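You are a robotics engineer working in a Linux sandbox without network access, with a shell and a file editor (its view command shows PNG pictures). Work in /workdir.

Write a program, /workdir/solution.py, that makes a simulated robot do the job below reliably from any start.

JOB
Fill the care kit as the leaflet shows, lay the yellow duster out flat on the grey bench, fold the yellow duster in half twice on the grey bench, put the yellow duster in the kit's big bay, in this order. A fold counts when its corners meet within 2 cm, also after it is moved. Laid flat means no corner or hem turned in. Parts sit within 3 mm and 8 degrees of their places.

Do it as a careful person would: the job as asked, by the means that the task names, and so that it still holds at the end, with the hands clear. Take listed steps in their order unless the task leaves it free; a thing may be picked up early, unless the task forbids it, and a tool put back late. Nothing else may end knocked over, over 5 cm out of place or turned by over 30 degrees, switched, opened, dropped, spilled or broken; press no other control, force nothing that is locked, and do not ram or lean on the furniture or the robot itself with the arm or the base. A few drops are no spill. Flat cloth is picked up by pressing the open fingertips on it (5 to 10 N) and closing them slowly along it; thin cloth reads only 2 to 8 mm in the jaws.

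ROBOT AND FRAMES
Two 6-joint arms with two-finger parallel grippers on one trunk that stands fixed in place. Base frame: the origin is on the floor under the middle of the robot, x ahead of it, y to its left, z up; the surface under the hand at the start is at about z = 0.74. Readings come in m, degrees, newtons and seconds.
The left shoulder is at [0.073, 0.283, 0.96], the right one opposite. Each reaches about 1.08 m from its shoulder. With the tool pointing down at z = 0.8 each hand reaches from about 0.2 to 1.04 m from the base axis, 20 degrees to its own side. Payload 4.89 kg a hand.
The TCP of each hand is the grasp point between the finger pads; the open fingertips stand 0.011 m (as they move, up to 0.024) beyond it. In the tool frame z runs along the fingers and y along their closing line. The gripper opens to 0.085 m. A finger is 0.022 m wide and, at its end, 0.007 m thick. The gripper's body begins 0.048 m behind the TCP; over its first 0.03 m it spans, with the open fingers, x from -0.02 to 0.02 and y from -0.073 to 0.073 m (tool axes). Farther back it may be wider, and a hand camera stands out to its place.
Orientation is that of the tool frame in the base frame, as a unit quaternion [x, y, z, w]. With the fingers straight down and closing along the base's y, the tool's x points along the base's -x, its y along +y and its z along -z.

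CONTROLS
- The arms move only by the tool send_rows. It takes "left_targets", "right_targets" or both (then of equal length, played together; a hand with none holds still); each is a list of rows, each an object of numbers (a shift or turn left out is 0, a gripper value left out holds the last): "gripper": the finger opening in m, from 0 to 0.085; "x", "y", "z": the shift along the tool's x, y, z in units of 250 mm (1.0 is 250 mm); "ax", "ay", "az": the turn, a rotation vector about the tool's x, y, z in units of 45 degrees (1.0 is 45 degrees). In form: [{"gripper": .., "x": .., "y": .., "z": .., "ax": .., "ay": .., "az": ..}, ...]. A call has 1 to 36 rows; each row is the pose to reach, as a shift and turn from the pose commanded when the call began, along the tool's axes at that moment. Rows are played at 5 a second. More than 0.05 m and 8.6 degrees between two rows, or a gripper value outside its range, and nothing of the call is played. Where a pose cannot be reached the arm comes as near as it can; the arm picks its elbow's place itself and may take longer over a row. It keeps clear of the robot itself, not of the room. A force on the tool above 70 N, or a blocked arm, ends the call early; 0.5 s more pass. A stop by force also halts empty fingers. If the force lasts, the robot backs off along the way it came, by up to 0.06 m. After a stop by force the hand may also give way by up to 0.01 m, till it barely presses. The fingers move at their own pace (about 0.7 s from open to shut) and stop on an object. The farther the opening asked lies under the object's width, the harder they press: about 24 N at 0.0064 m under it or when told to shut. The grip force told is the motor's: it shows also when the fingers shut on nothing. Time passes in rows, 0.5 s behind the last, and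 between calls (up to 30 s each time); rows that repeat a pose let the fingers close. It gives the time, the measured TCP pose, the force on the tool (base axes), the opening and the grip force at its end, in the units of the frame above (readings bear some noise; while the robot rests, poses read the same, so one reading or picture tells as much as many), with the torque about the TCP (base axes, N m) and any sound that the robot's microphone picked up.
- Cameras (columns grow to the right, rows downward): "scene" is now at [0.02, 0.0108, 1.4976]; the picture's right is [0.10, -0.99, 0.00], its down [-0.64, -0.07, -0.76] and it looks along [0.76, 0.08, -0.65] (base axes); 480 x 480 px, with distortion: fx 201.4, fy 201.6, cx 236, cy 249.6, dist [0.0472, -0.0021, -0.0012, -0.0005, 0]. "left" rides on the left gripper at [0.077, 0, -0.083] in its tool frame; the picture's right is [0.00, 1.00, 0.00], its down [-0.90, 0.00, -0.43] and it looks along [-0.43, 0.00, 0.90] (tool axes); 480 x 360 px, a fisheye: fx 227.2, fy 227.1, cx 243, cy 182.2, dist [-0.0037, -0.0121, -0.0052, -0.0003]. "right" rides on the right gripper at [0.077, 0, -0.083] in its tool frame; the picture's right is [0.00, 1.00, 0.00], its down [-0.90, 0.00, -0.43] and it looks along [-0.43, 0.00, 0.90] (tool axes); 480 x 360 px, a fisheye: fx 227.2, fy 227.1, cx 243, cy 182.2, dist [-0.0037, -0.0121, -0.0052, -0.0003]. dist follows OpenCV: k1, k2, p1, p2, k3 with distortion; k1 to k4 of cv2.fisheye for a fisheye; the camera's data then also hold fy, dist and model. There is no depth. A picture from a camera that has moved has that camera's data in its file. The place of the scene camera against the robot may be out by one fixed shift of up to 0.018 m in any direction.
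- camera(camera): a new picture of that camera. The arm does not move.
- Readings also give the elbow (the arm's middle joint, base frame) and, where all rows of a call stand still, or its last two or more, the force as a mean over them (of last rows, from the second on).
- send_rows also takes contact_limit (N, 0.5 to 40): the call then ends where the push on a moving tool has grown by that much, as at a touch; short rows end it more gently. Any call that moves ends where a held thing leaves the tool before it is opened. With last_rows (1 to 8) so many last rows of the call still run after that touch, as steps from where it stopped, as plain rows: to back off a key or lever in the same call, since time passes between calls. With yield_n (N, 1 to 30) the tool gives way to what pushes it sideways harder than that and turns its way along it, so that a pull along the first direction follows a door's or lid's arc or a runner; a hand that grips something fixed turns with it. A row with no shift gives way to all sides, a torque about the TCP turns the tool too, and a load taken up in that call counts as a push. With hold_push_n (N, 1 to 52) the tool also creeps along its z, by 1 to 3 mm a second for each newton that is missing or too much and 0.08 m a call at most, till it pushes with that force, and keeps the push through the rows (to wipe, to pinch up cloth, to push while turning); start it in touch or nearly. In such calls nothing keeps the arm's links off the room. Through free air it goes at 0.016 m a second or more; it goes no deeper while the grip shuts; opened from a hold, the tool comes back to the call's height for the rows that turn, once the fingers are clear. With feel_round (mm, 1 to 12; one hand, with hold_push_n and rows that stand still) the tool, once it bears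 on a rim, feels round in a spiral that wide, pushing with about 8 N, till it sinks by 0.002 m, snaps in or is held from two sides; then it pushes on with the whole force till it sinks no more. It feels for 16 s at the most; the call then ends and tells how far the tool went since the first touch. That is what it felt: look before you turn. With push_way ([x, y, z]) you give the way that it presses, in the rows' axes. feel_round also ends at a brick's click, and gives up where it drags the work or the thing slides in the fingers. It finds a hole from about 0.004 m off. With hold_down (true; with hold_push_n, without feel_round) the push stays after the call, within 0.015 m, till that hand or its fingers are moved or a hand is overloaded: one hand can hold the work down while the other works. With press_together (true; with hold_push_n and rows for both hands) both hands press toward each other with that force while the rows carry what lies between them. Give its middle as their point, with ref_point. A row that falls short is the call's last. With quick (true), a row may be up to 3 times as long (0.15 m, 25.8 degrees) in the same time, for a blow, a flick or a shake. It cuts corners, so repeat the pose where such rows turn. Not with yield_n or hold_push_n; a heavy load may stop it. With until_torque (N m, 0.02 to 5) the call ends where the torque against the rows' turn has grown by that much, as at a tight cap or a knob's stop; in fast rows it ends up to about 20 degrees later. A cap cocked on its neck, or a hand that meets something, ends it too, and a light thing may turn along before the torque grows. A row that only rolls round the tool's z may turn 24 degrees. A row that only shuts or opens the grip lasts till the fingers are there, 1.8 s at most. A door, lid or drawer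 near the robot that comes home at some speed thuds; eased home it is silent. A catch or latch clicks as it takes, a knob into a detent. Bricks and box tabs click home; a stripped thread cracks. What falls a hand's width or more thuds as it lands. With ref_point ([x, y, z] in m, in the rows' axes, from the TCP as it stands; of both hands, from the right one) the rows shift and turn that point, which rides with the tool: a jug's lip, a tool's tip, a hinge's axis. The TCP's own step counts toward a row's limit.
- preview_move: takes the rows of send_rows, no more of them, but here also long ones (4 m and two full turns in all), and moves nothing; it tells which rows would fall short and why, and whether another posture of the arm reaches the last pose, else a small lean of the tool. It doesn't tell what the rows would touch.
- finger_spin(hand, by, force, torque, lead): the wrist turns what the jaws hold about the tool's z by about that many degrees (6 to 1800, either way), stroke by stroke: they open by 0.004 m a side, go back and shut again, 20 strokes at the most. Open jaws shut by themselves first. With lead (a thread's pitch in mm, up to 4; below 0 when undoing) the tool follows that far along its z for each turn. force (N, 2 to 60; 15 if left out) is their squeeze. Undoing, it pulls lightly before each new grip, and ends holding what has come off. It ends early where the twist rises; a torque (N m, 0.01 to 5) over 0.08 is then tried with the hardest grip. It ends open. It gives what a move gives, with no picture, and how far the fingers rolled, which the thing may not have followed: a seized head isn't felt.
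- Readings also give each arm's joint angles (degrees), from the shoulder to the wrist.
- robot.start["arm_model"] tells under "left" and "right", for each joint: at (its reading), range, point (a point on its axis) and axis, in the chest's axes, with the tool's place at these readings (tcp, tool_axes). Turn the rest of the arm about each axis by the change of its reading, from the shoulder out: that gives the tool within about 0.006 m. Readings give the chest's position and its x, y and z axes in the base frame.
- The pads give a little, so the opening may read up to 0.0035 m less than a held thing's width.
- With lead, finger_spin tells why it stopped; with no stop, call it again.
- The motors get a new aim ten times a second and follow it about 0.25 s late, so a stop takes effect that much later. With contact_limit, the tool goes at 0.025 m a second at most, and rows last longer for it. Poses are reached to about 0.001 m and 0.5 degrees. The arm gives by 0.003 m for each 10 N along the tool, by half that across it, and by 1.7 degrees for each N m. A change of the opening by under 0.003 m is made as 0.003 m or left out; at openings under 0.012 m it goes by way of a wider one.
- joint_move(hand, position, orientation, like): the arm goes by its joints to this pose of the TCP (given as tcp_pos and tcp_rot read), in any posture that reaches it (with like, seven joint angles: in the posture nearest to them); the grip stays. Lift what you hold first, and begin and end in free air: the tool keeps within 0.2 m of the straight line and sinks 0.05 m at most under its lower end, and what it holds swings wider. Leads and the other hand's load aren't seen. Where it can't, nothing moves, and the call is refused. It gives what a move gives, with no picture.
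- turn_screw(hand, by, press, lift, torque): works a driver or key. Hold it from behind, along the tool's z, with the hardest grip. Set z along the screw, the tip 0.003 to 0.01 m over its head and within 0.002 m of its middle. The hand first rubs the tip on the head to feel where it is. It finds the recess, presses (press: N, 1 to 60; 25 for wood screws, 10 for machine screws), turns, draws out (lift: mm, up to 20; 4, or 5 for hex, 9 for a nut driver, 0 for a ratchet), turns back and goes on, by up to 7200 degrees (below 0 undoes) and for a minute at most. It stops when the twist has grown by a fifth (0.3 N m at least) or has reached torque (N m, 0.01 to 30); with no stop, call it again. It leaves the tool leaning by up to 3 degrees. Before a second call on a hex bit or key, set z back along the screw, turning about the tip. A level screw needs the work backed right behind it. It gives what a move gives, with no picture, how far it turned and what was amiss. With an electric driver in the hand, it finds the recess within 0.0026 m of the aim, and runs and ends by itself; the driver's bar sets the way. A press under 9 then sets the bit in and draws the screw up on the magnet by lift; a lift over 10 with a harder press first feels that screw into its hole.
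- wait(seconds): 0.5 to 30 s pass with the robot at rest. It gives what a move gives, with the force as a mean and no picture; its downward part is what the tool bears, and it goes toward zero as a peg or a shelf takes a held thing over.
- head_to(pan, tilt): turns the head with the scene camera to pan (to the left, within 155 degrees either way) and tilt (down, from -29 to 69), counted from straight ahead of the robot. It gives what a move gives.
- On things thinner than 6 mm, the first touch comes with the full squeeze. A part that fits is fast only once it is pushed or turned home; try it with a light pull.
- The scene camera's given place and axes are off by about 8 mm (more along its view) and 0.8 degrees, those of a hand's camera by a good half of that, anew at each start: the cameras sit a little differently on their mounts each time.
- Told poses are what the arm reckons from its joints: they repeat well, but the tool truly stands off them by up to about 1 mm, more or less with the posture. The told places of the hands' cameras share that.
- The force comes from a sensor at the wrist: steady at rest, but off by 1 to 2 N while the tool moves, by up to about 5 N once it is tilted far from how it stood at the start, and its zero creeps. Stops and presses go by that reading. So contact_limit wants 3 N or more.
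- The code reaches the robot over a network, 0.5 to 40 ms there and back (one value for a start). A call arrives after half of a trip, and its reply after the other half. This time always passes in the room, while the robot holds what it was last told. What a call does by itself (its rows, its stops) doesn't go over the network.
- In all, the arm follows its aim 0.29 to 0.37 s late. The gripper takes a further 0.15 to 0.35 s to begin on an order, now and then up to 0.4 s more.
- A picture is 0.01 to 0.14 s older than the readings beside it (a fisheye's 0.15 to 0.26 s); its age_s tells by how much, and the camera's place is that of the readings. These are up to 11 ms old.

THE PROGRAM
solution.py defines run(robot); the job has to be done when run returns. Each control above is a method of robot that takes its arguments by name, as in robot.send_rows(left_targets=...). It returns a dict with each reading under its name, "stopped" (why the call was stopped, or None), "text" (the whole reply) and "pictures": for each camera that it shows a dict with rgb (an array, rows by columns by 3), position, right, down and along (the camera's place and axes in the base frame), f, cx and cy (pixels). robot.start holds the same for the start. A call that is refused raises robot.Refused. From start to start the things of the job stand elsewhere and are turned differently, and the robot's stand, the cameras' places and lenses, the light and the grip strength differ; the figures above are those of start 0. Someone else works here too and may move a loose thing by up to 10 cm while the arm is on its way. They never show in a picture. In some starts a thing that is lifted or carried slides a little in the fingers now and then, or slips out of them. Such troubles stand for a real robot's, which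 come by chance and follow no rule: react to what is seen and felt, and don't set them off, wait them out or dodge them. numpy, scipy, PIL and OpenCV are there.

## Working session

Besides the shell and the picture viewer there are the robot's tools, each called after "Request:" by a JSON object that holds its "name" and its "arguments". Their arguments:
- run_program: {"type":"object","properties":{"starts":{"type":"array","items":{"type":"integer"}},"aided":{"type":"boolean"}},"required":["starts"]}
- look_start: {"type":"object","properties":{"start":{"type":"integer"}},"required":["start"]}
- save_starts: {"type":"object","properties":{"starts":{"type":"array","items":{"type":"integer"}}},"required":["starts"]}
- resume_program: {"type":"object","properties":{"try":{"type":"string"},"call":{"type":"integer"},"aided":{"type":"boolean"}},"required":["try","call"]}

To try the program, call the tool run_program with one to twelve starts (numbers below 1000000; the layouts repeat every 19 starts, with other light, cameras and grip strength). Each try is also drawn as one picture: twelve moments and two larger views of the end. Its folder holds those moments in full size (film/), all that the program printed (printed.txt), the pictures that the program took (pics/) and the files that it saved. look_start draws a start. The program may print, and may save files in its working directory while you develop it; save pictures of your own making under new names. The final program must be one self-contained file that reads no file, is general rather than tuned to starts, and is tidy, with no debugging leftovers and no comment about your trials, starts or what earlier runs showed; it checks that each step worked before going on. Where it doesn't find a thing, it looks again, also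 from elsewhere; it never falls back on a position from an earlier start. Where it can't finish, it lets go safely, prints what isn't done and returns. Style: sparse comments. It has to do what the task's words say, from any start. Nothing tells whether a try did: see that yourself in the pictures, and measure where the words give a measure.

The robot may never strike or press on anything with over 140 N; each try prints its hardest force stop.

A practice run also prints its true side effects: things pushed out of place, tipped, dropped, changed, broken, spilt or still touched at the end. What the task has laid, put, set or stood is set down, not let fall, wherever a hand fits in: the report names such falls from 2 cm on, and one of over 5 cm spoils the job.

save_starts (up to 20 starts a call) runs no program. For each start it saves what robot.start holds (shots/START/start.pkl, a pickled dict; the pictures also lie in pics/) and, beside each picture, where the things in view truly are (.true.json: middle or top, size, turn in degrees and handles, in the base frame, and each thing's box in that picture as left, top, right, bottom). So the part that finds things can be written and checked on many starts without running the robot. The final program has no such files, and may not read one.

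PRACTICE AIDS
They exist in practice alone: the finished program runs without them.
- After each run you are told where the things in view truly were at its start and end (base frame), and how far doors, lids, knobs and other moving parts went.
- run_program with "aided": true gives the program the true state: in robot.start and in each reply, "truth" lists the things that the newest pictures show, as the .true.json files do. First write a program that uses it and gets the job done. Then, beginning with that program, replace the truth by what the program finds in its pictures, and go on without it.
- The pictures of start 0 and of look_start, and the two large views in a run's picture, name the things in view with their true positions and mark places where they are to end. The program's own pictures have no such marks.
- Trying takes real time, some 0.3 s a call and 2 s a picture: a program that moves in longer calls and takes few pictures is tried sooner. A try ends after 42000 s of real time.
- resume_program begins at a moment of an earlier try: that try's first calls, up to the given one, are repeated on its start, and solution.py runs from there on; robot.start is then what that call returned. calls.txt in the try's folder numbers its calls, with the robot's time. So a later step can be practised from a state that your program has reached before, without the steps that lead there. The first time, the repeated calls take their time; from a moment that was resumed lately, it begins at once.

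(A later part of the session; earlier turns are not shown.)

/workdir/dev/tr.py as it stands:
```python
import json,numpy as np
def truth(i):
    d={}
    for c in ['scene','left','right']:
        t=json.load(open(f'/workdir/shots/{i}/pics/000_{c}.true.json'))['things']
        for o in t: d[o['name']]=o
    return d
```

```bash
cd /workdir; cat src/c1_outline.py src/b4_scene.py
```

```text
# ---------------------------------------------------------------- seeing the duster

SIDE, LAYER, PINCH, TIP = 0.313, 0.00052, 0.044, fingertip(0)
TRIM, OVERHANG, FLANGE = 0.012, 0.018, 0.012

# The hands' way in the first fold: aside, height, lean. The lean keeps the upper half from overshooting the lower one.
LAYING = [(-0.19, 0.925, 45), (-0.19, 0.886, 45), (-0.07, 0.859, 45), (0.045, 0.775, 45), (0.07, 0.755, 0),
          (0.07, 0.751, 0), (0.1, 0.751, 0)]

# The near fingertip's way round the overhanging edge: ahead of the bench's edge, above its top, opening, dip.
# It lifts the drooping layers straight before it slides in under them.
SCOOP = np.array([(-0.034, 0.012, 0.056, 0), (-0.032, -0.006, 0.08, 18), (-0.022, -0.03, 0.08, 35),
                  (-0.008, -0.032, 0.08, 35), (-0.003, -0.014, 0.08, 35), (-0.003, 0.004, 0.076, 35),
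                  (-0.003, 0.017, 0.058, 35), (0.003, 0.014, 0.038, 33), (0.007, 0.009, 0.019, 30), (0.009, 0.007, 0, 28)])


class Outline:
    """The duster from above; its points run anticlockwise, a millimetre apart."""

    def __init__(self, views, grid, allowed, z, tray):
        yellow, seen = grid.mosaic(views, [view.yellow() for view in views], z)
        cloth, _ = grid.mosaic(views, [view.cloth() for view in views], z)
        depth, _ = grid.mosaic(views, [view.tint[..., 2] for view in views], z)
        wood = (tray.outside(grid.xy) < 0.008) & (depth < 0.26)
        mask = cv2.morphologyEx(np.uint8((cloth > 0.5) & allowed & ~wood), cv2.MORPH_OPEN, np.ones((7, 7)))
        patches = cv2.connectedComponents(mask)[1]
        shares = np.bincount(patches.ravel(), (yellow * mask).ravel()) * grid.cell ** 2 / SIDE ** 2
        if shares.max() < 0.035:
            raise Trouble("the duster is not in sight")
        contour = cv2.findContours(np.uint8(patches == shares.argmax()), cv2.RETR_EXTERNAL, cv2.CHAIN_APPROX_NONE)[0][0]
        self.area = cv2.contourArea(contour) * grid.cell ** 2 / SIDE ** 2
        self.grid, self.mask = grid, cv2.drawContours(np.zeros_like(mask), [contour], 0, 1, -1)
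        self.open = cv2.erode(np.uint8((seen > 0) & allowed), np.ones((5, 5)), borderValue=0)
        raw = gaussian_filter1d(grid.place(contour[:, 0, ::-1]), 1.5, axis=0, mode="wrap")
        raw = raw if cv2.contourArea(np.float32(raw), True) > 0 else raw[::-1]
        run = np.cumsum(norm(raw - np.roll(raw, 1, 0)))
        steps = np.arange(0, run[-1], 0.001)
        self.points = np.column_stack([*(np.interp(steps, run, v, period=run[-1]) for v in raw.T), np.full(len(steps), z)])
        self.middle = at(grid.xy[self.mask > 0].mean(0), z)
        self.whole = self.holds(self.points, self.open).all()
        self.quad = self.quadrangle()

    def holds(self, points, mask=None):
        index = (points[..., :2] - self.grid.low) / self.grid.cell
        return pick(self.mask if mask is None else mask, index[..., ::-1]) > 0

    def stretch(self, i, j):
        return np.roll(self.points, -i, 0)[:(j - i) % len(self.points) + 1]

    def angles(self, reach):
        """The inner angle at each point, between the points so many millimetres off."""
        a, b = (np.roll(self.points, s * reach, 0) - self.points for s in (-1, 1))
        return np.degrees(np.arctan2(np.cross(a, b)[:, 2], (a * b).sum(1))) % 360

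    def tips(self):
        """The outline's corners, each with a mark from 0 to 1 for looking like a corner of the cloth."""
        near, middling, far = map(self.angles, (14, 28, 55))
        tips = np.flatnonzero((middling == minimum_filter1d(middling, 41, mode="wrap")) & (middling < 150))
        return [(k, np.exp(-(max(near[k] - 104, 0) / 16) ** 2 - ((middling[k] - 95) / 17) ** 2 - ((far[k] - 92) / 22) ** 2))
                for k in tips]

    def quadrangle(self):
        """Where straight lines along its four sides meet; the first side is the one nearest to the robot."""
        yaw = wrap(cv2.minAreaRect(np.float32(self.points[:, :2]))[2], 90)
        ends = [np.argmax(self.points @ toward(yaw + way)) for way in (135, 225, 315, 45)]
        lines = []
        for i, j in zip(ends, np.roll(ends, -1)):
            side = self.stretch(i, j if j != i else j + 2)
            side = side[len(side) // 12:len(side) - len(side) // 12, :2]
            normal = np.linalg.svd(side - side.mean(0), full_matrices=False)[2][1]
            lines.append([*normal, normal @ side.mean(0)])
        pairs = np.stack([np.roll(lines, 1, 0), lines], 1)
        return np.array([at(np.linalg.lstsq(pair[:, :2], pair[:, 2], rcond=None)[0], self.middle[2]) for pair in pairs])

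    def corners(self):
        """The quadrangle's corners, each moved to where the edges run that are close to it."""
        corners = []
        for k, corner in enumerate(self.quad):
            ways = unit(self.quad[[(k + 1) % 4, k - 1]] - corner)
            normals = np.cross(UP, ways)
            along, aside = ways @ (self.points - corner).T, normals @ (self.points - corner).T
            close = (along > 0.01) & (along < 0.035) & (abs(aside) < np.minimum(along, 0.025))
            shifts = (aside * close).sum(1) / np.maximum(close.sum(1), 1)
            corners.append(corner + np.linalg.lstsq(normals, shifts, rcond=None)[0])
        return np.array(corners)

    def sides(self):
        return norm(np.roll(self.quad, -1, 0) - self.quad)

    def is_flat(self, creases):
        """Whether it shows in full size, with no hem tucked in and no corner more cut off than creases explain."""
        corners, hull = self.corners(), cv2.convexHull(np.float32(self.points[:, :2]))
        dent = max(cv2.pointPolygonTest(hull, p[:2].tolist(), True) for p in self.points[::3])
        blunt, bent = (norm(self.points - ends[:, None]).min(1).max() for ends in (corners, self.quad))
        return (self.whole and norm(corners - np.roll(corners, 1, 0)).min() > SIDE - 0.008 - creases
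                and dent < 0.0065 + creases / 2 and blunt < 0.009 + creases / 2 and bent < 0.014 + creases)

    def footing(self, tip, along, inward, hem):
        """Where to pinch it near this tip: both fingertips on the cloth, or at least astride of it."""
        a, b = (v.reshape(-1, 1) for v in np.meshgrid(np.arange(0.014, 0.1, 0.002), np.arange(-0.03, 0.07, 0.002)))
        places = tip + a * along + b * inward
        pads = places[:, None] + [0.009 * s * along + 0.027 * t * inward for s in (-1, 0, 1) for t in (-1, 1)]
        bare = 1 - self.holds(pads).mean(1) + 9 * ~self.holds(places)
        # A corner that gets between the jaws stays bent.
        creasing = np.hypot(a, b) < (0.033 if hem else 0.037)
        return places[np.argmin((a + abs(b - 0.03 * hem) + 9 * creasing).ravel() + (0.3 if hem else 0.04) * bare)]

    def pairs(self, last):
        """Pairs of places to lift it by, the best first, as (places, inward, whether along a hem)."""
        found = []
        for (i, first), (j, second) in itertools.permutations(self.tips(), 2):
            a, b = self.points[[i, j]]
            length, along = norm(b - a), unit(b - a)
            inward = np.cross(UP, along)
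            bulge = abs((self.stretch(i, j) - a) @ inward).max()
            straight = bulge < 0.016 and (max(first, second) > 0.25 or length > 0.26) or bulge < 0.04 and self.area > 0.6
            hem = (straight and self.area > 0.25 and 0.16 < length < SIDE + 0.02
                   and self.holds(self.stretch(i, j), self.open).mean() > 0.7)
            worth = 0.6 * min(length, 0.3) + 0.06 * (first + second) - 0.1 * (length > 0.35 and self.area > 0.36)
            if hem:
                handy = 0.3 * inward @ last if self.area < 0.8 else 0.2 * min(inward @ last, 0) - 0.4 * max(inward[0], 0)
                worth = 0.3 + (0.4 + first + second) * min(length / 0.3, 1) ** 3 * (1 + handy - 15 * bulge)
            if hem and self.area > 0.92 and length > 0.27:
                # Always the right-hand hem: each comes in its turn, and none is creased over and over.
                worth = length + np.interp(heading(inward), [-180, -90, 0, 90], [4.3, 4.5, 3.7, 6.5], period=360)
            if length > 0.16 and (hem or i < j):
                found.append((worth, (self.footing(a, along, inward, hem), self.footing(b, -along, inward, hem)), inward, hem))
        return [option[1:] for option in sorted(found, key=lambda option: -option[0])]

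    def singles(self):
        """Places for one hand, as (place, closing line): near its corners first, then farther in."""
        tips = [self.points[k] for k, _ in sorted(self.tips(), key=lambda tip: -tip[1])]
        places = []
        for depth, tip in itertools.product((0.04, 0.075), tips):
            near = self.points[norm(self.points - tip) < 0.04]
            inward = unit(near.mean(0) - tip)
            places.append((tip + depth * inward, inward))
        places += [(self.middle, toward(way)) for way in (0, 90)]
        return [(place, way) for place, way in places if self.holds(place)]


# ---------------------------------------------------------------- the scene

class Scene:
    """What is known of the bench, and moves that keep clear of it."""

    def __init__(self, rig):
        self.rig, self.parts = rig, {}
        self.duster = np.zeros((0, 3))
        self.tray = self.board = self.leaflet = None

    def survey(self):
        """Finds the things on the bench, and where the cameras really sit on the hands."""
        for x, y, demand in (0.56, 0.3, 0.62), (0.68, 0.34, 0.55), (0.5, 0.36, 0.48), (0.62, 0.2, 0.4):
            high = {arm: at([x, arm.sign * y], 1.07) for arm in self.rig.arms}
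            self.rig.move({arm: [(at(arm.p, max(arm.p[2], 1.06)),), (p, arm.leaning(p, down()), OPEN)]
                           for arm, p in high.items()}, rest=2)
            try:
                return self.find_things(*map(self.rig.look, self.rig.arms), demand)
            except Trouble as trouble:
                print("survey:", trouble)
        raise Lost("the things on the bench could not be made out")

    def calibrate(self, arm, slab, views, demand):
        """Fits the slab and the camera's mount together, from several guesses of how far forward the camera sits."""
        p, R, fits = slab.p, slab.R, []
        for forward in 0, -0.014, 0.014:
            slab.p, slab.R, mount = p, R, np.array([0, 0, forward, 0, 0, 0.0])
            for view in views:
                view.remount(mount)
            fit([slab], views, reaches=np.geomspace(0.01, 0.001, 10), mount=mount)
            fits.append((slab.sharp, slab.p, slab.R, mount))
        slab.sharp, slab.p, slab.R, mount = max(fits, key=lambda result: result[0])
        if slab.sharp < demand:
            raise Trouble("the %s camera's views do not agree" % arm.side)
        arm.mount[:] = mount
        for view in views:
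            view.remount(mount)

    def find_things(self, left_view, right_view, demand):
        left, right = self.rig.arms
        views = [left_view, right_view]
        self.tray = Tray.find([left_view], Grid([0.3, -0.2], [1.2, 0.8], 0.004))
        if self.tray is None or self.tray.sharp < 0.45:
            raise Trouble("the tray is not in sight")
        self.front, self.end = bench_edges(views, self.tray)
        behind = Grid([self.front + 0.25, -0.6], [self.front + 0.75, 0.7], 0.004)
        self.leaflet = Leaflet.find(views, behind)
        if self.leaflet is None:
            raise Trouble("the leaflet is not in sight")
        beside = Grid([0.3, -0.8], [1.2, self.tray.p[1] - 0.3], 0.004)
        self.board = Board.find([right_view], beside, allowed=~self.leaflet.screens(beside.xy + [0.025, 0]))
        if self.board is None or self.board.sharp < 0.3:
            raise Trouble("the parts board is not in sight")
        left.parked = at([0.42, min(0.5, self.end - 0.2)], 1.02), down()
        self.update()

        holes = self.tray.place((0.06, 0), BENCH)
        of_tray = self.views(left, [(holes - [0.06, 0, 0], 0, 0.27), (holes, 75, 0.14), (holes, -75, 0.14),
                                    (holes + [0.03, 0, 0], 0, 0.14)])
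        self.calibrate(left, self.tray, [left_view, *of_tray], demand + 0.08)
        self.park(left)
        of_parts = self.views(right, [(self.board.p + [x, y, 0], yaw, height) for x, y, yaw, height in (
            (-0.06, 0, 0, 0.26), (0, -0.03, 80, 0.21), (0, 0.03, -80, 0.21), (0.1, -0.02, 0, 0.22))])
        self.calibrate(right, self.board, [right_view, *of_parts], demand)
        around = Grid([self.front - 0.03, self.board.p[1] - 0.3], self.board.p + 0.33, 0.003)
        found = sum((search(name, of_parts, around) for name in HOLES), [])
        for part in sorted(found, key=lambda part: -part.mark):
            if part.mark > SURE and part.name not in self.parts and all(
                    norm(part.p - other.p) > 0.02 for other in self.parts.values()):
                self.parts[part.name] = part
        for part in self.parts.values():
            self.seat(part)
        fit([self.board, *self.parts.values()], of_parts, reaches=(0.002, 0.001, 0.001), mount=right.mount)
        views += of_tray + of_parts
        self.front, self.end = bench_edges(views, self.tray)
        self.leaflet = Leaflet.find(views, behind)
        self.chart_duster(views)

    def chart_duster(self, views):
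        grid = Grid([self.front, -0.7], [self.front + 0.55, 0.7], 0.005)
        yellow, _ = grid.mosaic(views, [view.yellow() for view in views], BENCH + 0.01)
        mask = (yellow > 0.5) & (self.tray.outside(grid.xy) > 0.005) & (self.leaflet.outside(grid.xy) > 0.01)
        for part in self.parts.values():
            mask &= norm(grid.xy - part.p[:2]) > 0.04
        mask = cv2.morphologyEx(mask.astype(np.uint8), cv2.MORPH_OPEN, np.ones((5, 5)))
        height = np.minimum(0.03 + 2 * grid.cell * cv2.distanceTransform(mask, cv2.DIST_L2, 3), 0.08)
        cells = (mask > 0) & (np.indices(mask.shape) % 2 == 0).all(0)
        self.duster = np.vstack([np.column_stack([grid.xy[cells], BENCH + s * height[cells]]) for s in (0.4, 1)])
        self.update()

    def update(self, without=None):
        """Gathers points on all that the hands have to keep clear of."""
        skins = [part.skin(0.007)[0] for part in self.others(without)]
        self.cloud = np.vstack([self.duster, self.leaflet.skin(), *skins])

    def others(self, name):
        return [part for part in self.parts.values() if part.name != name]

    def level(self, points):
        """The height of what carries things at these places."""
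        z = np.where(np.asarray(points)[..., 0] < self.front - 0.01, 0, BENCH)
        z = np.where(self.board.solid(points), Board.top, z)
        z = np.where(self.tray.outside(points) == 0, FLOOR, z)
        return np.where(self.tray.solid(points), Tray.top, z)

    def admits(self, part):
        """Whether a part can really be there: not sunk into anything, and not a picture on the leaflet."""
        core = part.p + 0.7 * (part.rims() - part.p)
        levels = np.where(self.tray.hollow(core), FLOOR, self.level(core))
        return (core[:, 2] > levels - 0.002).all() and not self.leaflet.screens(part.p)

    def seat(self, part):
        """Holds a part that rests on one level to that level in further fits."""
        rims = part.rims()
        levels = self.level(rims)
        sink = rims[:, 2].min() - levels.max()
        if np.ptp(levels) == 0 and abs(sink) < 0.005 and (abs(part.axis[2]) > 0.99 or abs(part.axis[2]) < 0.1):
            if abs(part.axis[2]) > 0.99:
                part.R = frame(np.sign(part.axis[2]) * UP)
                part.allow(0.02, 0.0003, 0.002)
            part.p[2] -= part.rims()[:, 2].min() - levels.max()

    def walls(self, centres, radii):
        """How far these balls stay from the wall at the bench's left end, its lamp, and the shelf over the back."""
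        shelf = norm(np.maximum([self.front + 0.43, 1.28] - centres[:, ::2], 0))
        lamp = norm(np.maximum((centres - [self.front + 0.16, self.end - 0.04, 1.06]) * [1, -1, 1], 0))
        return (np.min([self.end + 0.03 - centres[:, 1], shelf, lamp], 0) - radii).min()

    def headroom(self, p, R, *openings):
        """How far the gripper stays above the bench, the board and the tray."""
        middles, sizes = (np.vstack(v) for v in zip(*map(hand_boxes, openings)))
        points = p + (middles[:, None] + sizes[:, None] * CORNERS).reshape(-1, 3) @ R.T
        return (points[:, 2] - self.level(points)).min()

    def room(self, arm, p, R, opening, held=None):
        """The least distance from the arm, and from what it holds, to the things around; and to what is below."""
        middles, sizes = hand_boxes(opening)
        near = self.cloud[norm(self.cloud - p + 0.08 * R[:, 2]) < 0.23]
        gaps = [0.1, norm(np.maximum(abs(((near - p) @ R)[:, None] - middles) - sizes, 0)).min(initial=1)]
        centres, radii = arm.balls(p, R)
        gaps.append(self.walls(centres, radii))
        centres, radii = centres[18:54], radii[18:54]
        gaps.append((norm(self.cloud[self.cloud[:, 2] > 0.85][::3, None] - centres) - radii).min(initial=1))
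        below = [self.headroom(p, R, opening), (centres[:, 2] - radii).min() - Tray.top]
        if held:
            gaps.append(held.distance(near).min(initial=1))
            below.append((held.rims()[:, 2] - self.level(held.rims())).min())
        return min(gaps), min(below)

    def travel(self, arm, p, R, opening=None, held=None, rest=2):
        """Goes to this pose on the free level that asks for the least way up or down."""
        wide = max(arm.grip, opening or 0) if held is None else 2 * held.radius
        far = norm((p - arm.p)[:2]) > 0.1
        levels = max(arm.p[2], p[2]) + 0.012 * np.arange(-20, 25)
        for z in sorted(levels[levels > BENCH], key=lambda z: abs(z - arm.p[2]) + abs(z - p[2]) - 0.1 * z):
            ends = [(at(q, z), arm.leaning(at(q, z), S, 0.012)) for q, S in ((arm.p, arm.R), (p, R))]
            angle, pose = arm.between(*ends)
            poses = [pose(s) for s in np.linspace(0, 1, 2 + int(max(norm(p - arm.p) / 0.02, angle / 10)))]
            carried = [held and held.moved(q + S @ arm.R.T @ (held.p - arm.p) - held.p, S @ arm.R.T) for q, S in poses]
            rooms = (self.room(arm, *pose, wide, part) for pose, part in zip(poses, carried))
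            if all(around > 0.012 and below > (0.075 if far else 0.012) for around, below in rooms):
                break
        else:
            raise Trouble("the %s hand has no free way" % arm.side)
        poses.append((p, R))
        if p is not arm.parked[0] and min(self.rig.gap({arm: pose}) for pose in poses) < 0.12:
            self.park(self.rig.other(arm))
        if min(self.rig.gap({arm: pose}) for pose in poses) < min(0.03, self.rig.gap({}) - 0.005):
            raise Trouble("the arms are in each other's way")
        self.rig.move({arm: [ends[0], (*ends[1], opening), (p, R)]}, speed=0.13 if held else 0.22, rest=rest)

    def park(self, arm):
        """Takes the arm off to its own side."""
        if norm(arm.p - arm.parked[0]) > 0.02:
            top = at(arm.p, max(arm.p[2], 0.92))
            self.rig.go(arm, top, arm.leaning(top, arm.R, 0.012))
            self.travel(arm, *arm.parked, rest=0)

    def views(self, arm, wishes):
        """Pictures from above these places (place, yaw, height of the hand), as far as the hand can get there."""
        views = []
        for xy, yaw, height in wishes:
            for back in np.arange(0, 0.3, 0.02):
                p = at(xy[:2] - back * unit(xy - arm.base)[:2], BENCH + height)
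                R = arm.leaning(p, down(yaw))
                if self.rig.allows(arm, p, R) and R[2, 2] < -0.8 and min(self.room(arm, p, R, OPEN)) > 0.02:
                    self.travel(arm, p, R, OPEN)
                    views.append(self.rig.look(arm))
                    break
        if not views:
            raise Trouble("the %s hand cannot get a view" % arm.side)
        return views

    def nearest(self, xy):
        return min(self.rig.arms, key=lambda arm: norm(arm.base[:2] - xy[:2]))
```

```bash
cd /workdir; ls runs | tail -30; ls runs/094_start211 runs/094_start211/film | head -40; sed -n 205,240p runs/094_start211/calls.txt | cut -c1-220
```

```text
092_start1030
092_start1031
092_start1032
092_start1033
092_start1034
092_start1035
093_start1018
093_start1026
093_start1027
093_start1029
093_start1031
093_start1033
093_start211
093_start300
093_start301
093_start302
093_start303
093_start304
094_start1018
094_start1026
094_start1027
094_start1029
094_start1033
094_start211
094_start302
094_start304
094_start305
094_start309
094_start310
094_start314
runs/094_start211:
calls.txt
close.pkl
film
film.png
log.txt
looks.pkl
pics
printed.txt
snap00.png
snap01.png
snap02.png
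solution.py
truthlog.pkl

runs/094_start211/film:
00_0s.png
01_29s.png
02_64s.png
03_81s.png
04_117s.png
05_154s.png
06_196s.png
07_259s.png
08_323s.png
09_383s.png
10_484s.png
11_601s.png
205 551.0 s camera
206 551.0 s camera
207 555.4 s send_rows
208 555.4 s camera
209 557.5 s send_rows
210 557.5 s camera
211 561.2 s send_rows
212 561.2 s camera
213 561.2 s camera
214 564.7 s send_rows
215 567.4 s send_rows
216 572.4 s send_rows
217 573.6 s send_rows
218 577.9 s send_rows
219 579.1 s send_rows
220 580.1 s wait
221 581.0 s send_rows
222 583.4 s send_rows
223 588.6 s send_rows
224 590.8 s send_rows
225 595.8 s send_rows
226 596.8 s send_rows
227 599.1 s send_rows
228 600.4 s send_rows
229 601.4 s wait
```

```bash
cd /workdir; cat dev/t24.py dev/t25.py dev/cl.py dev/closelog.py dev/exp39.py dev/snaphooks.py
```

```text
import sys,re,glob,numpy as np
np.set_printoptions(precision=1,suppress=True,linewidth=220)
A=[];N=[]
for pre in sys.argv[1:]:
  for d in sorted(glob.glob(f'/workdir/runs/{pre}*')):
    T=open(d+'/log.txt').read()
    for r,part in enumerate(T.split('ROUND')[1:] or [T]):
        s=re.search(r'LOOK fold [^\n]*\n\s+CORNERS (\[\[.*?\]\]) quad (\[\[.*?\]\])',part); F=[np.array(eval(x)) for x in re.findall(r'SNAP freed (\[\[.*?\]\])',part)]
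        if not s or len(F)<2: continue
        c,q=np.array(eval(s[1])),np.array(eval(s[2])); loose=np.sign(c[:,1].mean()-q[:,1].mean())
        far=np.argsort(c[:,0])[2:]; l1=far[np.argmin((F[0]+F[1])[far,2])]; l2=far.sum()-l1
        l4=[k for k in ((l1+1)%4,(l1-1)%4) if k!=l2][0]; l3=6-l1-l2-l4; o=[l1,l2,l3,l4]
        c=c[o]*[1,loose,1]; a=F[0][o]*[1,loose,1]; b=F[1][o]*[-1,-loose,1]
        lean=[int(x) for x in re.findall(r"lean \['yaw \S+ lean (\d+)",part)]
        A.append(np.r_[(c[1]-c[0])[:2],(c[2]-c[3])[:2],(a[1:]-a[0])[:,0],(a[1:]-a[0])[:,1],(b[1:]-b[0])[:,0],(b[1:]-b[0])[:,1]]); N.append('%s.%d %s'%(d[23:],r,lean))
A=np.array(A); f=lambda v:' | '.join(' '.join('%4.0f'%x for x in p) for p in np.split(v,[2,4,7,10,13]))
print(' '*18,'far 2-1 | near 3-4 | fold2 out 2,3,4 | fold2 side | bay out | bay side')
if len(sys.argv)==2:
    for n,v in zip(N,A): print('%-18s'%n,f(v))
print('%-18s'%'mean',f(A.mean(0))); print('%-18s'%'sd',f(A.std(0)))
import sys,re,glob,numpy as np
A=[]
for pre in sys.argv[1:]:
  for d in sorted(glob.glob(f'/workdir/runs/{pre}*')):
    T=open(d+'/log.txt').read(); front=float(re.search(r' front (\S+)',T)[1])*1000; tf=round((front-5)/50)*50+5
    for r,part in enumerate(T.split('ROUND')[1:] or [T]):
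        S={}
        for m in re.finditer(r'SNAP (\S+) (\[\[.*?\]\]) \((.*?)\) (\[.*?\]) (\[\[.*\]\])',part): S.setdefault(m[1],[np.array(eval(x)) for x in m.groups()[1:]])
        if 'freed' not in S: continue
        s=re.search(r'LOOK fold [^\n]*\n\s+CORNERS (\[\[.*?\]\]) quad (\[\[.*?\]\])',part); c0,q=np.array(eval(s[1])),np.array(eval(s[2]))
        C,_,w,H=S['laid']; k=np.argmin(abs(H[:,1]-C[:,1].mean())); up=np.argsort(c0[:,0])[:2]; lo=np.argsort(c0[:,0])[2:]; F=S['freed'][0]
        f=np.linalg.norm((C[up]-H[k])[:,::2],axis=1); far=C[lo,0].mean(); sg=1-2*k
        dr=(tf-S['drawn'][0][up,0]).mean() if 'drawn' in S else np.nan
        A.append([front-tf,dr,f.mean(),H[k,0]-far,F[up,0].mean()-F[lo,0].mean(),F[lo,0].mean()-far,S['freed'][1][1]*1000-740,sg*(C[up,1].mean()-H[k,1]),sg*(H[k,1]-C[lo,1].mean()),sg*(F[up,1].mean()-F[lo,1].mean())])
        print('%-8s'%(d[23:]+'.%d'%r),*('%5.0f'%v for v in A[-1]),end='\n' if len(A)%2==0 else '  ||  ')
A=np.array(A); print('\nfronterr drawn flange tip over lowmoved top | cornerside tipside sideover'); print(np.nanmean(A,0).round(1),np.nanstd(A,0).round(1))
X=np.c_[A[:,2],A[:,3],np.ones(len(A))]; b=np.linalg.lstsq(X,A[:,4],rcond=None)[0]; print(b,(A[:,4]-X@b).std()); print(np.corrcoef(A[~np.isnan(A[:,1])].T)[[4,9]].round(2))
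from off import *
def mkview(t):
    rgb,p,R,f,m,k,hand=t
    return View(dict(rgb=rgb,position=p,right=R[:,0],down=R[:,1],along=R[:,2],f=f[0],fy=f[1],cx=m[0],cy=m[1],dist=k),hand,np.zeros(6))
def closes(run): return pickle.load(open(f'/workdir/runs/{run}/close.pkl','rb'))
def rawcrop(v,p,h=55,sc=2.5,marks=(),label=''):
    u=v.project(p).round().astype(int); im=np.pad(v.rgb,((h,h),(h,h),(0,0)))[u[1]:u[1]+2*h,u[0]:u[0]+2*h]
    im=cv2.resize(im,(int(2*h*sc),)*2,interpolation=cv2.INTER_CUBIC)
    for m in marks: cv2.circle(im,tuple(((v.project(m)-u+h+.5)*sc).astype(int).tolist()),2,(0,0,255),-1)
    im=np.ascontiguousarray(im[::-1,::-1]); cv2.putText(im,label,(2,12),0,.42,(0,0,160),1); return im
if __name__=='__main__':
    ims=[]
    for a in sys.argv[2:]:
        run,ks=a.split(':'); C=closes(run)
        for k in ks.split(','):
            c=C[int(k)]; v=mkview(c['views'][1]); q=c['quad']; p=q[c['k']]; p=p+.025*unit(q.mean(0)-p)
            ims.append(rawcrop(v,p,marks=c['true'],label='%s %s %s'%(run[9:],k,c['tag'])))
    tile(ims,int(sys.argv[1]))
CL=[]
def tc(tag):
    spy=SPY[0]; t=spy.duster(); c=np.array(t[0]); say('TRUE',tag,np.round(c*1000).astype(int).tolist(),t[1:]); return c
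def closeups(d,tag,quad,k,z,arms=None):
    sc=d.scene; corner=quad[k]; ways=unit(quad[[(k+1)%4,k-1]]-corner); inward=unit(ways.sum(0))
    own=d.rig.left if inward[1]<0 else d.rig.right
    for arm in arms or (d.rig.other(own),own):
        try:
            yaw=heading(inward); vs=sc.views(arm,[(corner+s*inward,yaw,.056) for s in (.06,-.03)])
            CL.append(dict(tag=tag,side=arm.side,views=[pv(v) for v in vs],quad=quad,k=k,z=z,true=tc(tag),tray=(sc.tray.p,heading(sc.tray.R[:,0])))); pickle.dump(CL,open('close.pkl','wb'))
        except Trouble as t: say('CLOSEUP',tag,arm.side,t)
    return own
def pat(d,arm,quad,k,floor,n):
    corner=quad[k]; inward=unit(unit(quad[[(k+1)%4,k-1]]-corner).sum(0)); yaw=heading(inward)
    P=lambda s,h:{arm:pose(arm,at(corner+s*inward,floor+h),yaw)}
    d.scene.travel(arm,*P(.05,.04)[arm],0)
    d.follow([P(.05,.002+.0015*n),P(.016,.002+.0015*n)],.03,1)
    d.rig.play({arm:[(arm.p,arm.R,0)]*8},hold_push_n=6)
    d.rig.play({arm:[(arm.p+j*.008*UP,arm.R,0) for j in range(1,7)]}); d.rig.go(arm,grip=OPEN)
def nearest_k(quad,c): return int(np.argmin(norm(quad[:,:2]-c[:2])))
@quiet
def run(robot):
    spy=SPY[0]=Spy(robot); rig=Rig(spy); scene=Scene(rig); scene.survey()
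    scene.parts={n:scene.tray.seated(n) for n in HOLES}
    d=Duster(scene); ck=d.check; d.begin(); h=d.holds; last=[None]
    def check(o,*a):
        last[0]=o
        try: ck(o,*a)
        except Trouble as t: say('CHECK FAILS',t)
    def holds(l):
        r=h(l)
        if not r: snap('missed')
        return r
    d.check=check; d.holds=holds
    hook(Duster,'margin',after=lambda s,r:say('MARGIN',mm(r)))
    for rnd in range(2):
        say('ROUND',rnd)
        try:
            o=d.spread(); tc('flat'); o=d.fold(o); tc('strip'); d.turn_round(d.fold_again(o))
            q=d.look(BENCH+.007).corners(); k=1 if d.loose>0 else 0; arm=[rig.arms[k]]
            closeups(d,'packet',q,k,BENCH+.005,arm)
            if rnd:
                d.stow(); q=last[0].corners(); closeups(d,'bay',q,k,FLOOR+.005,[rig.left]); say('ALL DONE')
        except Trouble as t:
            say('FAILED',t); d.let_go()
NS=[0]
def snap(tag,cams=('left','right')):
    spy=SPY[0]; ims=[]
    for c in cams:
        rgb=np.asarray(spy.camera(camera=c)['pictures'][c]['rgb']); ims.append(rgb[::-1,::-1] if c!='scene' else rgb[60:420])
    t=spy.duster(); c=np.array(t[0]); say('SNAP',tag,np.round(c*1000).astype(int).tolist(),t[1:],[a.width for a in DU[0].arms],[np.round((a.tcp+TIP*a.axes[:,2])*1000).astype(int).tolist() for a in DU[0].arms])
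    im=np.ascontiguousarray(np.vstack(ims)[...,::-1]); cv2.putText(im,tag,(115,50),0,.6,(0,255,0),2); cv2.imwrite('snap%02d.png'%NS[0],im); NS[0]+=1
hook(Duster,'scoop',after=lambda s,r,*o:snap('scooped'))
hook(Duster,'slip_off',before=lambda s,*a:snap('laid'),after=lambda s,*a:snap('freed'))
```

View /workdir/runs/094_start211/film.png

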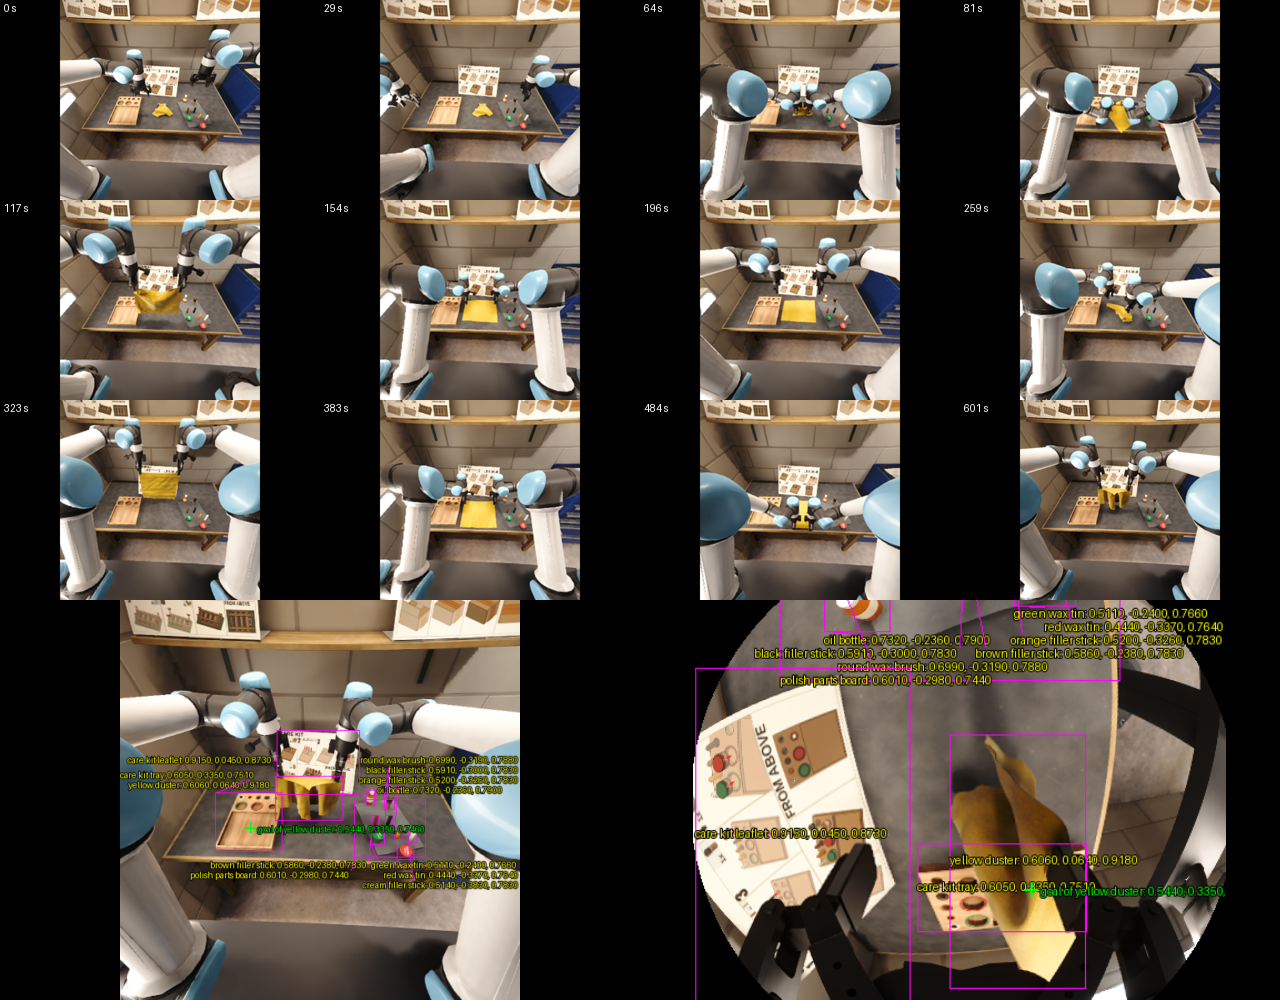

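```bash
cd /workdir; tail -25 runs/094_start211/log.txt | cut -c1-260; ls runs/094_start211/pics | tail; grep -l "force" runs/0[89]*/printed.txt | head -20
```

```text
[186 510s 1627r] SNAP laid [[675, 61, 742], [656, 57, 779], [655, 58, 780], [676, 56, 741]] (0.26, 0.783) [0.0024, 0.0024] [[648, 48, 765], [642, -82, 765]]
[191 515s 1636r] SNAP freed [[676, 61, 742], [678, 60, 744], [674, 61, 746], [676, 56, 741]] (0.27, 0.755) [0.036, 0.036] [[690, 47, 812], [684, -84, 811]]
[194 518s 1639r] LOOK fold_again area 0.27 open 0.27 whole 1 sides [165.5, 160.7, 163.2, 159.5] flaw [0] true [3.0, 4.6, 7.3, 5.1, 4.5, 5.4] top 0.755 
      CORNERS [[676, 61, 742], [678, 60, 744], [674, 61, 746], [676, 56, 741]] quad [[520, 73], [513, -92], [674, -99], [679, 64]]
[199 535s 1657r]   pinch z [0.7583] [0.0749] [[0.6, 0.5, 6.8]]
   [202] send_rows: stopped in row 4 (left hand): the held thing left the tool; the commanded pose is now the measured one
[202 544s 1704r]   SHORT stopped in row 4 (left hand): the held thing left the tool; the commanded pose is now the measured one [('left', array([0.5242, 0.0006, 0.7797]), array([0.525 , 0.    , 0.8053]), -60, np.float64(0.0))] gap 0.32210957139095386
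[206 551s 1710r] LOOK turn_round area 0.27 open 0.26 whole 1 sides [165.0, 159.7, 163.6, 160.8] flaw [0] true [3.0, 4.6, 6.7, 5.4, 2.8, 4.7] top 0.756 
      CORNERS [[449, -77, 743], [447, -75, 744], [451, -77, 745], [449, -72, 741]] quad [[444, 84], [447, -81], [607, -80], [605, 84]]
[210 558s 1715r] TRUE packet [[449, -77, 743], [447, -75, 744], [451, -77, 745], [449, -72, 741]] (0.26, 0.756)
[210 558s 1715r] ROUND 1
[213 561s 1719r] LOOK spread area 0.27 open 0.26 whole 1 sides [162.0, 161.5, 160.2, 162.9] flaw [0] true [3.0, 4.6, 6.7, 5.4, 2.8, 4.7] top 0.756 
[213 561s 1719r] DRAG away True apart 0.144 [-180, 0] ['yaw -44 lean 0', 'yaw -224 lean 0']
[216 572s 1757r]   pinch z [0.7686 0.7686] [0.0019, 0.0019] [[0.4, -0.0, 6.4], [-0.3, 0.2, 6.0]]
   [219] send_rows: stop stopped in row 1 (right hand): the force on the tool changed[[0.4633, 0.1094, 1.1322], [0.4648, -0.0496, 1.132]]
[224 591s 1845r]   release apart 0.151 [0.0019, 0.0017]
[225 596s 1870r]   pinch z [0.7643 0.7674] [0.0444, 0.0449] [[-0.5, -0.6, 4.9], [-1.3, 2.1, 2.9]]
   [227] send_rows: stops so far: 1, the hardest at 76 N | stopped in row 9 (left hand): the force on the tool passed its limit at 76 N (the readings are from after the stop); the commanded pose is now the measured one
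[227 599s 1880r]   SHORT stopped in row 9 (left hand): the force on the tool passed its limit at 76 N (the readings are from after the stop); the commanded pose is now the measured one [('left', array([0.6442, 0.1374, 1.0052]), array([0.575 , 0.1749, 1.0447]),
duster: stopped in row 9 (left hand): the force on the tool passed its limit at 76 N (the readings are from after the stop); the commanded pose is now the measured one
   [228] send_rows: stops so far: 2, the hardest at 85 N | stopped in row 4 (right hand): the force on the tool passed its limit at 85 N (the readings are from after the stop); the commanded pose is now the measured one
[228 600s 1884r]   SHORT stopped in row 4 (right hand): the force on the tool passed its limit at 85 N (the readings are from after the stop); the commanded pose is now the measured one [('left', array([0.6307, 0.171 , 1.0387]), array([0.575 , 0.3799, 1.04  ])
[228 600s 1884r] FAILED stopped in row 4 (right hand): the force on the tool passed its limit at 85 N (the readings are from after the stop); the commanded pose is now the measured one
[228 600s 1884r]   LETGO [0.0852, 0.0852]
   [229] wait: stops so far: 2, the hardest at 85 N
246_right.json
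246_right.png
248_right.json
248_right.png
250_right.json
250_right.png
252_left.json
252_left.png
253_right.json
253_right.png
```

```bash
cd /workdir; grep -n "ROUND\|DRAG\|limit\|LOOK" runs/093_start1027/log.txt | cut -c1-170 | head -40; echo; grep -l "passed its limit" runs/0[6-9]*/log.txt runs/0[6-9]*/printed.txt 2>/dev/null | head -30; cat dev/off.py
```

```text
10:[21 41s 70r] ROUND 0
11:[24 52s 80r] LOOK spread area 0.21 open 0.21 whole 1 sides [210.1, 180.9, 67.8, 153.3] flaw [0] true [99.6, 154.3, 112.0, 103.2, 113.1, 195.8] top 0.801 
12:[24 52s 81r] DRAG away True apart 0.145 [-180, 0] ['yaw -108 lean 0', 'yaw 72 lean 0']
16:[36 79s 194r] LOOK spread area 0.21 open 0.22 whole 1 sides [213.9, 151.2, 65.5, 187.3] flaw [0] true [97.4, 142.5, 124.4, 121.9, 106.0, 211.6] top 0.795 
17:[36 79s 194r] DRAG away True apart 0.175 [-180, 0] ['yaw -65 lean 0', 'yaw -245 lean 0']
21:[48 108s 288r] LOOK spread area 0.23 open 0.24 whole 1 sides [231.6, 151.2, 58.9, 205.1] flaw [0] true [109.3, 146.8, 129.6, 118.2, 110.0, 220.2] top 0.795 
25:[62 148s 416r] LOOK spread area 0.27 open 0.28 whole 1 sides [269.7, 135.8, 271.2, 78.1] flaw [0] true [172.5, 238.9, 105.6, 113.6, 75.5, 276.6] top 0.789 
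26:[62 148s 417r] DRAG away True apart 0.218 [-180, 0] ['yaw -118 lean 0', 'yaw 62 lean 0']
32:[74 172s 496r] LOOK spread area 0.28 open 0.29 whole 1 sides [271.8, 148.4, 260.7, 66.7] flaw [0] true [174.2, 238.7, 111.5, 109.9, 78.5, 275.8] top 0.789 
33:[74 172s 497r] DRAG away True apart 0.226 [0, 0] ['yaw 58 lean 0', 'yaw 58 lean 0']
37:[86 205s 606r] LOOK spread area 0.30 open 0.32 whole 1 sides [268.0, 173.2, 274.9, 60.5] flaw [0] true [172.0, 235.0, 129.2, 110.3, 83.1, 270.9] top 0.788 
41:[100 254s 742r] LOOK spread area 0.28 open 0.3 whole 1 sides [217.7, 173.2, 258.0, 68.8] flaw [0] true [132.1, 44.3, 185.1, 104.0, 105.1, 219.6] top 0.781 
42:[100 254s 742r] DRAG away True apart 0.195 [-180, 0] ['yaw -113 lean 0', 'yaw 67 lean 0']
47:[116 300s 975r] LOOK spread area 0.50 open 0.5 whole 0 sides [312.4, 63.3, 322.9, 322.8] flaw [0] true [266.7, 175.6, 165.9, 186.5, 91.3, 247.4] top 0.772 
48:[116 300s 976r] DRAG away True apart 0.202 [-180, 0] ['yaw -93 lean 0', 'yaw 87 lean 0']
53:[132 346s 1179r] LOOK spread area 0.53 open 0.53 whole 0 sides [337.9, 327.5, 14.8, 389.6] flaw [0] true [253.7, 143.0, 170.2, 209.4, 111.7, 233.8] top 0.771 
54:[132 346s 1179r] DRAG away False apart 0.213 [-180, 0] ['yaw -133 lean 0', 'yaw 47 lean 0']
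59:   [146] send_rows: stops so far: 1, the hardest at 70 N | stopped in row 6 (right hand): the force on the tool passed its limit at 70 N (the readings are from after t
60:[146 384s 1307r]   SHORT stopped in row 6 (right hand): the force on the tool passed its limit at 70 N (the readings are from after the stop); the commanded pose is no
61:duster: stopped in row 6 (right hand): the force on the tool passed its limit at 70 N (the readings are from after the stop); the commanded pose is now the measured on
72:[164 428s 1344r] LOOK spread area 0.52 open 0.55 whole 0 sides [283.4, 123.0, 303.7, 275.0] flaw [0] true [272.3, 295.1, 121.7, 96.6, 203.2, 300.6] top 0.789 
88:[178 480s 1460r] LOOK spread area 0.36 open 0.38 whole 1 sides [140.4, 378.7, 104.1, 303.2] flaw [0] true [106.1, 238.8, 197.1, 143.2, 323.3, 115.0] top 0.783 
89:[178 480s 1461r] DRAG away False apart 0.261 [-180, 0] ['yaw -134 lean 0', 'yaw 46 lean 0']
107:[194 520s 1610r] LOOK spread area 0.63 open 0.63 whole 1 sides [371.2, 121.9, 297.7, 278.7] flaw [0] true [274.2, 282.6, 270.6, 150.1, 420.2, 196.9] top 0.763 
108:[194 520s 1610r] DRAG away True apart 0.256 [0, 0] ['yaw 69 lean 0', 'yaw 69 lean 0']
126:[210 567s 1749r] LOOK spread area 0.93 open 0.91 whole 1 sides [303.4, 302.7, 319.3, 284.9] flaw [0] true [281.4, 296.3, 297.4, 313.6, 434.3, 405.4] top 0.764 
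127:[210 567s 1750r] DRAG away True apart 0.274 [0, 0] ['yaw -7 lean 0', 'yaw -7 lean 0']
145:[226 618s 1910r] LOOK spread area 1.00 open 0.98 whole 1 sides [311.2, 311.4, 315.8, 315.3] flaw [0] true [296.7, 299.6, 315.1, 311.0, 444.1, 419.5] top 0.754 
146:[226 618s 1910r] DRAG away True apart 0.284 [0, 0] ['yaw 1 lean 0', 'yaw 1 lean 0']
166:[240 664s 2058r] ROUND 1
168:[243 671s 2064r] LOOK spread area 1.00 open 0.98 whole 1 sides [312.3, 310.7, 315.8, 317.0] flaw [0] true [301.4, 301.3, 313.0, 312.0, 440.5, 427.2] top 0.753 
169:[243 671s 2065r] DRAG away True apart 0.266 [0, 0] ['yaw 0 lean 0', 'yaw 0 lean 0']
187:[259 722s 2205r] LOOK spread area 1.00 open 0.98 whole 1 sides [315.0, 309.2, 312.0, 317.0] flaw [1] true [310.3, 311.1, 313.2, 312.1, 444.9, 436.5] top 0.75 
201:[271 762s 2294r] LOOK fold area 0.50 open 0.49 whole 1 sides [163.7, 310.1, 150.7, 313.8] flaw [0] true [305.3, 14.5, 312.3, 3.0, 313.4, 304.3] top 0.759 
234:[308 845s 2364r] LOOK fold area 0.51 open 0.49 whole 1 sides [161.3, 314.8, 152.8, 315.7] flaw [0] true [311.0, 9.3, 315.0, 3.0, 316.1, 310.0] top 0.751 
248:[324 871s 2437r] LOOK fold_again area 0.13 open 0.3 whole 0 sides [158.2, 80.3, 153.0, 80.1] flaw [0] true [198.4, 8.6, 194.6, 2.4, 196.7, 196.4] top 0.874 
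257:[335 884s 2473r] LOOK fold_again area 0.26 open 0.26 whole 1 sides [163.0, 156.0, 162.0, 152.5] flaw [0] true [9.2, 8.8, 8.1, 1.7, 9.1, 7.7] top 0.759 
271:[347 919s 2554r] LOOK turn_round area 0.26 open 0.27 whole 1 sides [166.4, 155.3, 160.9, 156.4] flaw [0] true [10.4, 8.3, 8.0, 2.4, 10.1, 8.3] top 0.757 
284:[362 953s 2576r] LOOK stow area 0.26 open 0.27 whole 1 sides [166.6, 154.9, 160.1, 156.2] flaw [0] true [10.4, 8.3, 8.0, 2.4, 10.1, 8.3] top 0.757 
309:[389 1010s 2751r] LOOK stow area 0.20 open 0.27 whole 1 sides [101.8, 157.7, 132.1, 155.5] flaw [0] true [9.4, 5.5, 8.0, 2.2, 7.3, 8.8] top 0.766 

runs/093_start1027/log.txt
runs/094_start211/log.txt
import pickle,glob,sys,types,json,numpy as np
sys.path.insert(0,'/workdir/dev')
np.set_printoptions(precision=4,suppress=True,linewidth=200)
exec('\n'.join(open(f).read() for f in sorted(glob.glob('/workdir/src/*.py'))))
def fake(i):
    r=types.SimpleNamespace(start=pickle.load(open(f'/workdir/shots/{i}/start.pkl','rb'))); return Rig(r)
def loadview(f,mount=None,opening=0.085):
    from PIL import Image
    f=f.replace('.png',''); p=json.load(open(f+'.json')); p['rgb']=np.array(Image.open(f+'.png').convert('RGB'))
    C=np.array([p['right'],p['down'],p['along']]).T; T=np.array([[0,1,0],[-.9026,0,-.4304],[-.4304,0,.9026]]).T
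    R=C@T.T; return View(p,(np.array(p['position'])-R@[.077,0,-.083],R,opening),np.zeros(6) if mount is None else mount)
from tr import truth
N=['cream filler stick','orange filler stick','brown filler stick','black filler stick','round wax brush','green wax tin','red wax tin','oil bottle']
def pics(run,cam): return sorted(glob.glob(f'/workdir/runs/{run}/pics/*_{cam}.png'))
def runs(prefix): return sorted((d.split('/')[-1] for d in glob.glob(f'/workdir/runs/{prefix}_*')),key=lambda s:int(s.split('start')[1]))
def lay(run): return int(run.split('start')[1])%19
def truepart(run,k):
    t=truth(lay(run))[N[k]]; ax=UP
    if t['tilt']>80: ax=toward(180 if lay(run)==12 else 0)
    return Part(list(SHAPES)[k],t['centre'],ax)
def overlay(v,things,sc=2,box=None):
    im=cv2.resize(v.rgb,None,fx=sc,fy=sc,interpolation=cv2.INTER_CUBIC)
    for t in things:
        p=t.edges(v.p)[0]
        for o in things: p=p[~o.hides(p,v.p)]
        for u in v.project(p): cv2.circle(im,tuple((((u+.5)*sc-.5)*8).astype(int).tolist()),4,(0,255,255),-1,shift=3)
    if box is not None:
        u=((v.project(box[0])+.5)*sc).astype(int); h=box[1]; im=np.pad(im,((h,h),(h,h),(0,0)))[max(u[1],0):max(u[1],0)+2*h,max(u[0],0):max(u[0],0)+2*h]; im=cv2.resize(im,(2*h,2*h)) if im.size else np.zeros((2*h,2*h,3),np.uint8)
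    return im[::-1,::-1]
def tile(ims,cols,out='/workdir/dev/a.png'):
    ims=list(ims); ims=[cv2.resize(im,ims[0].shape[1::-1]) for im in ims]
    ims=list(ims)+[np.zeros_like(ims[0])]*(-len(ims)%cols)
    cv2.imwrite(out,np.vstack([np.hstack(ims[i:i+cols]) for i in range(0,len(ims),cols)])[...,::-1])
_truth=truth
def fulltruth(run):
    T=_truth(lay(run))
    for n,c,t in pickle.load(open(f'/workdir/runs/{run}/truthlog.pkl','rb')):
        for o in t or []: T.setdefault(o['name'],o)
    return T
```

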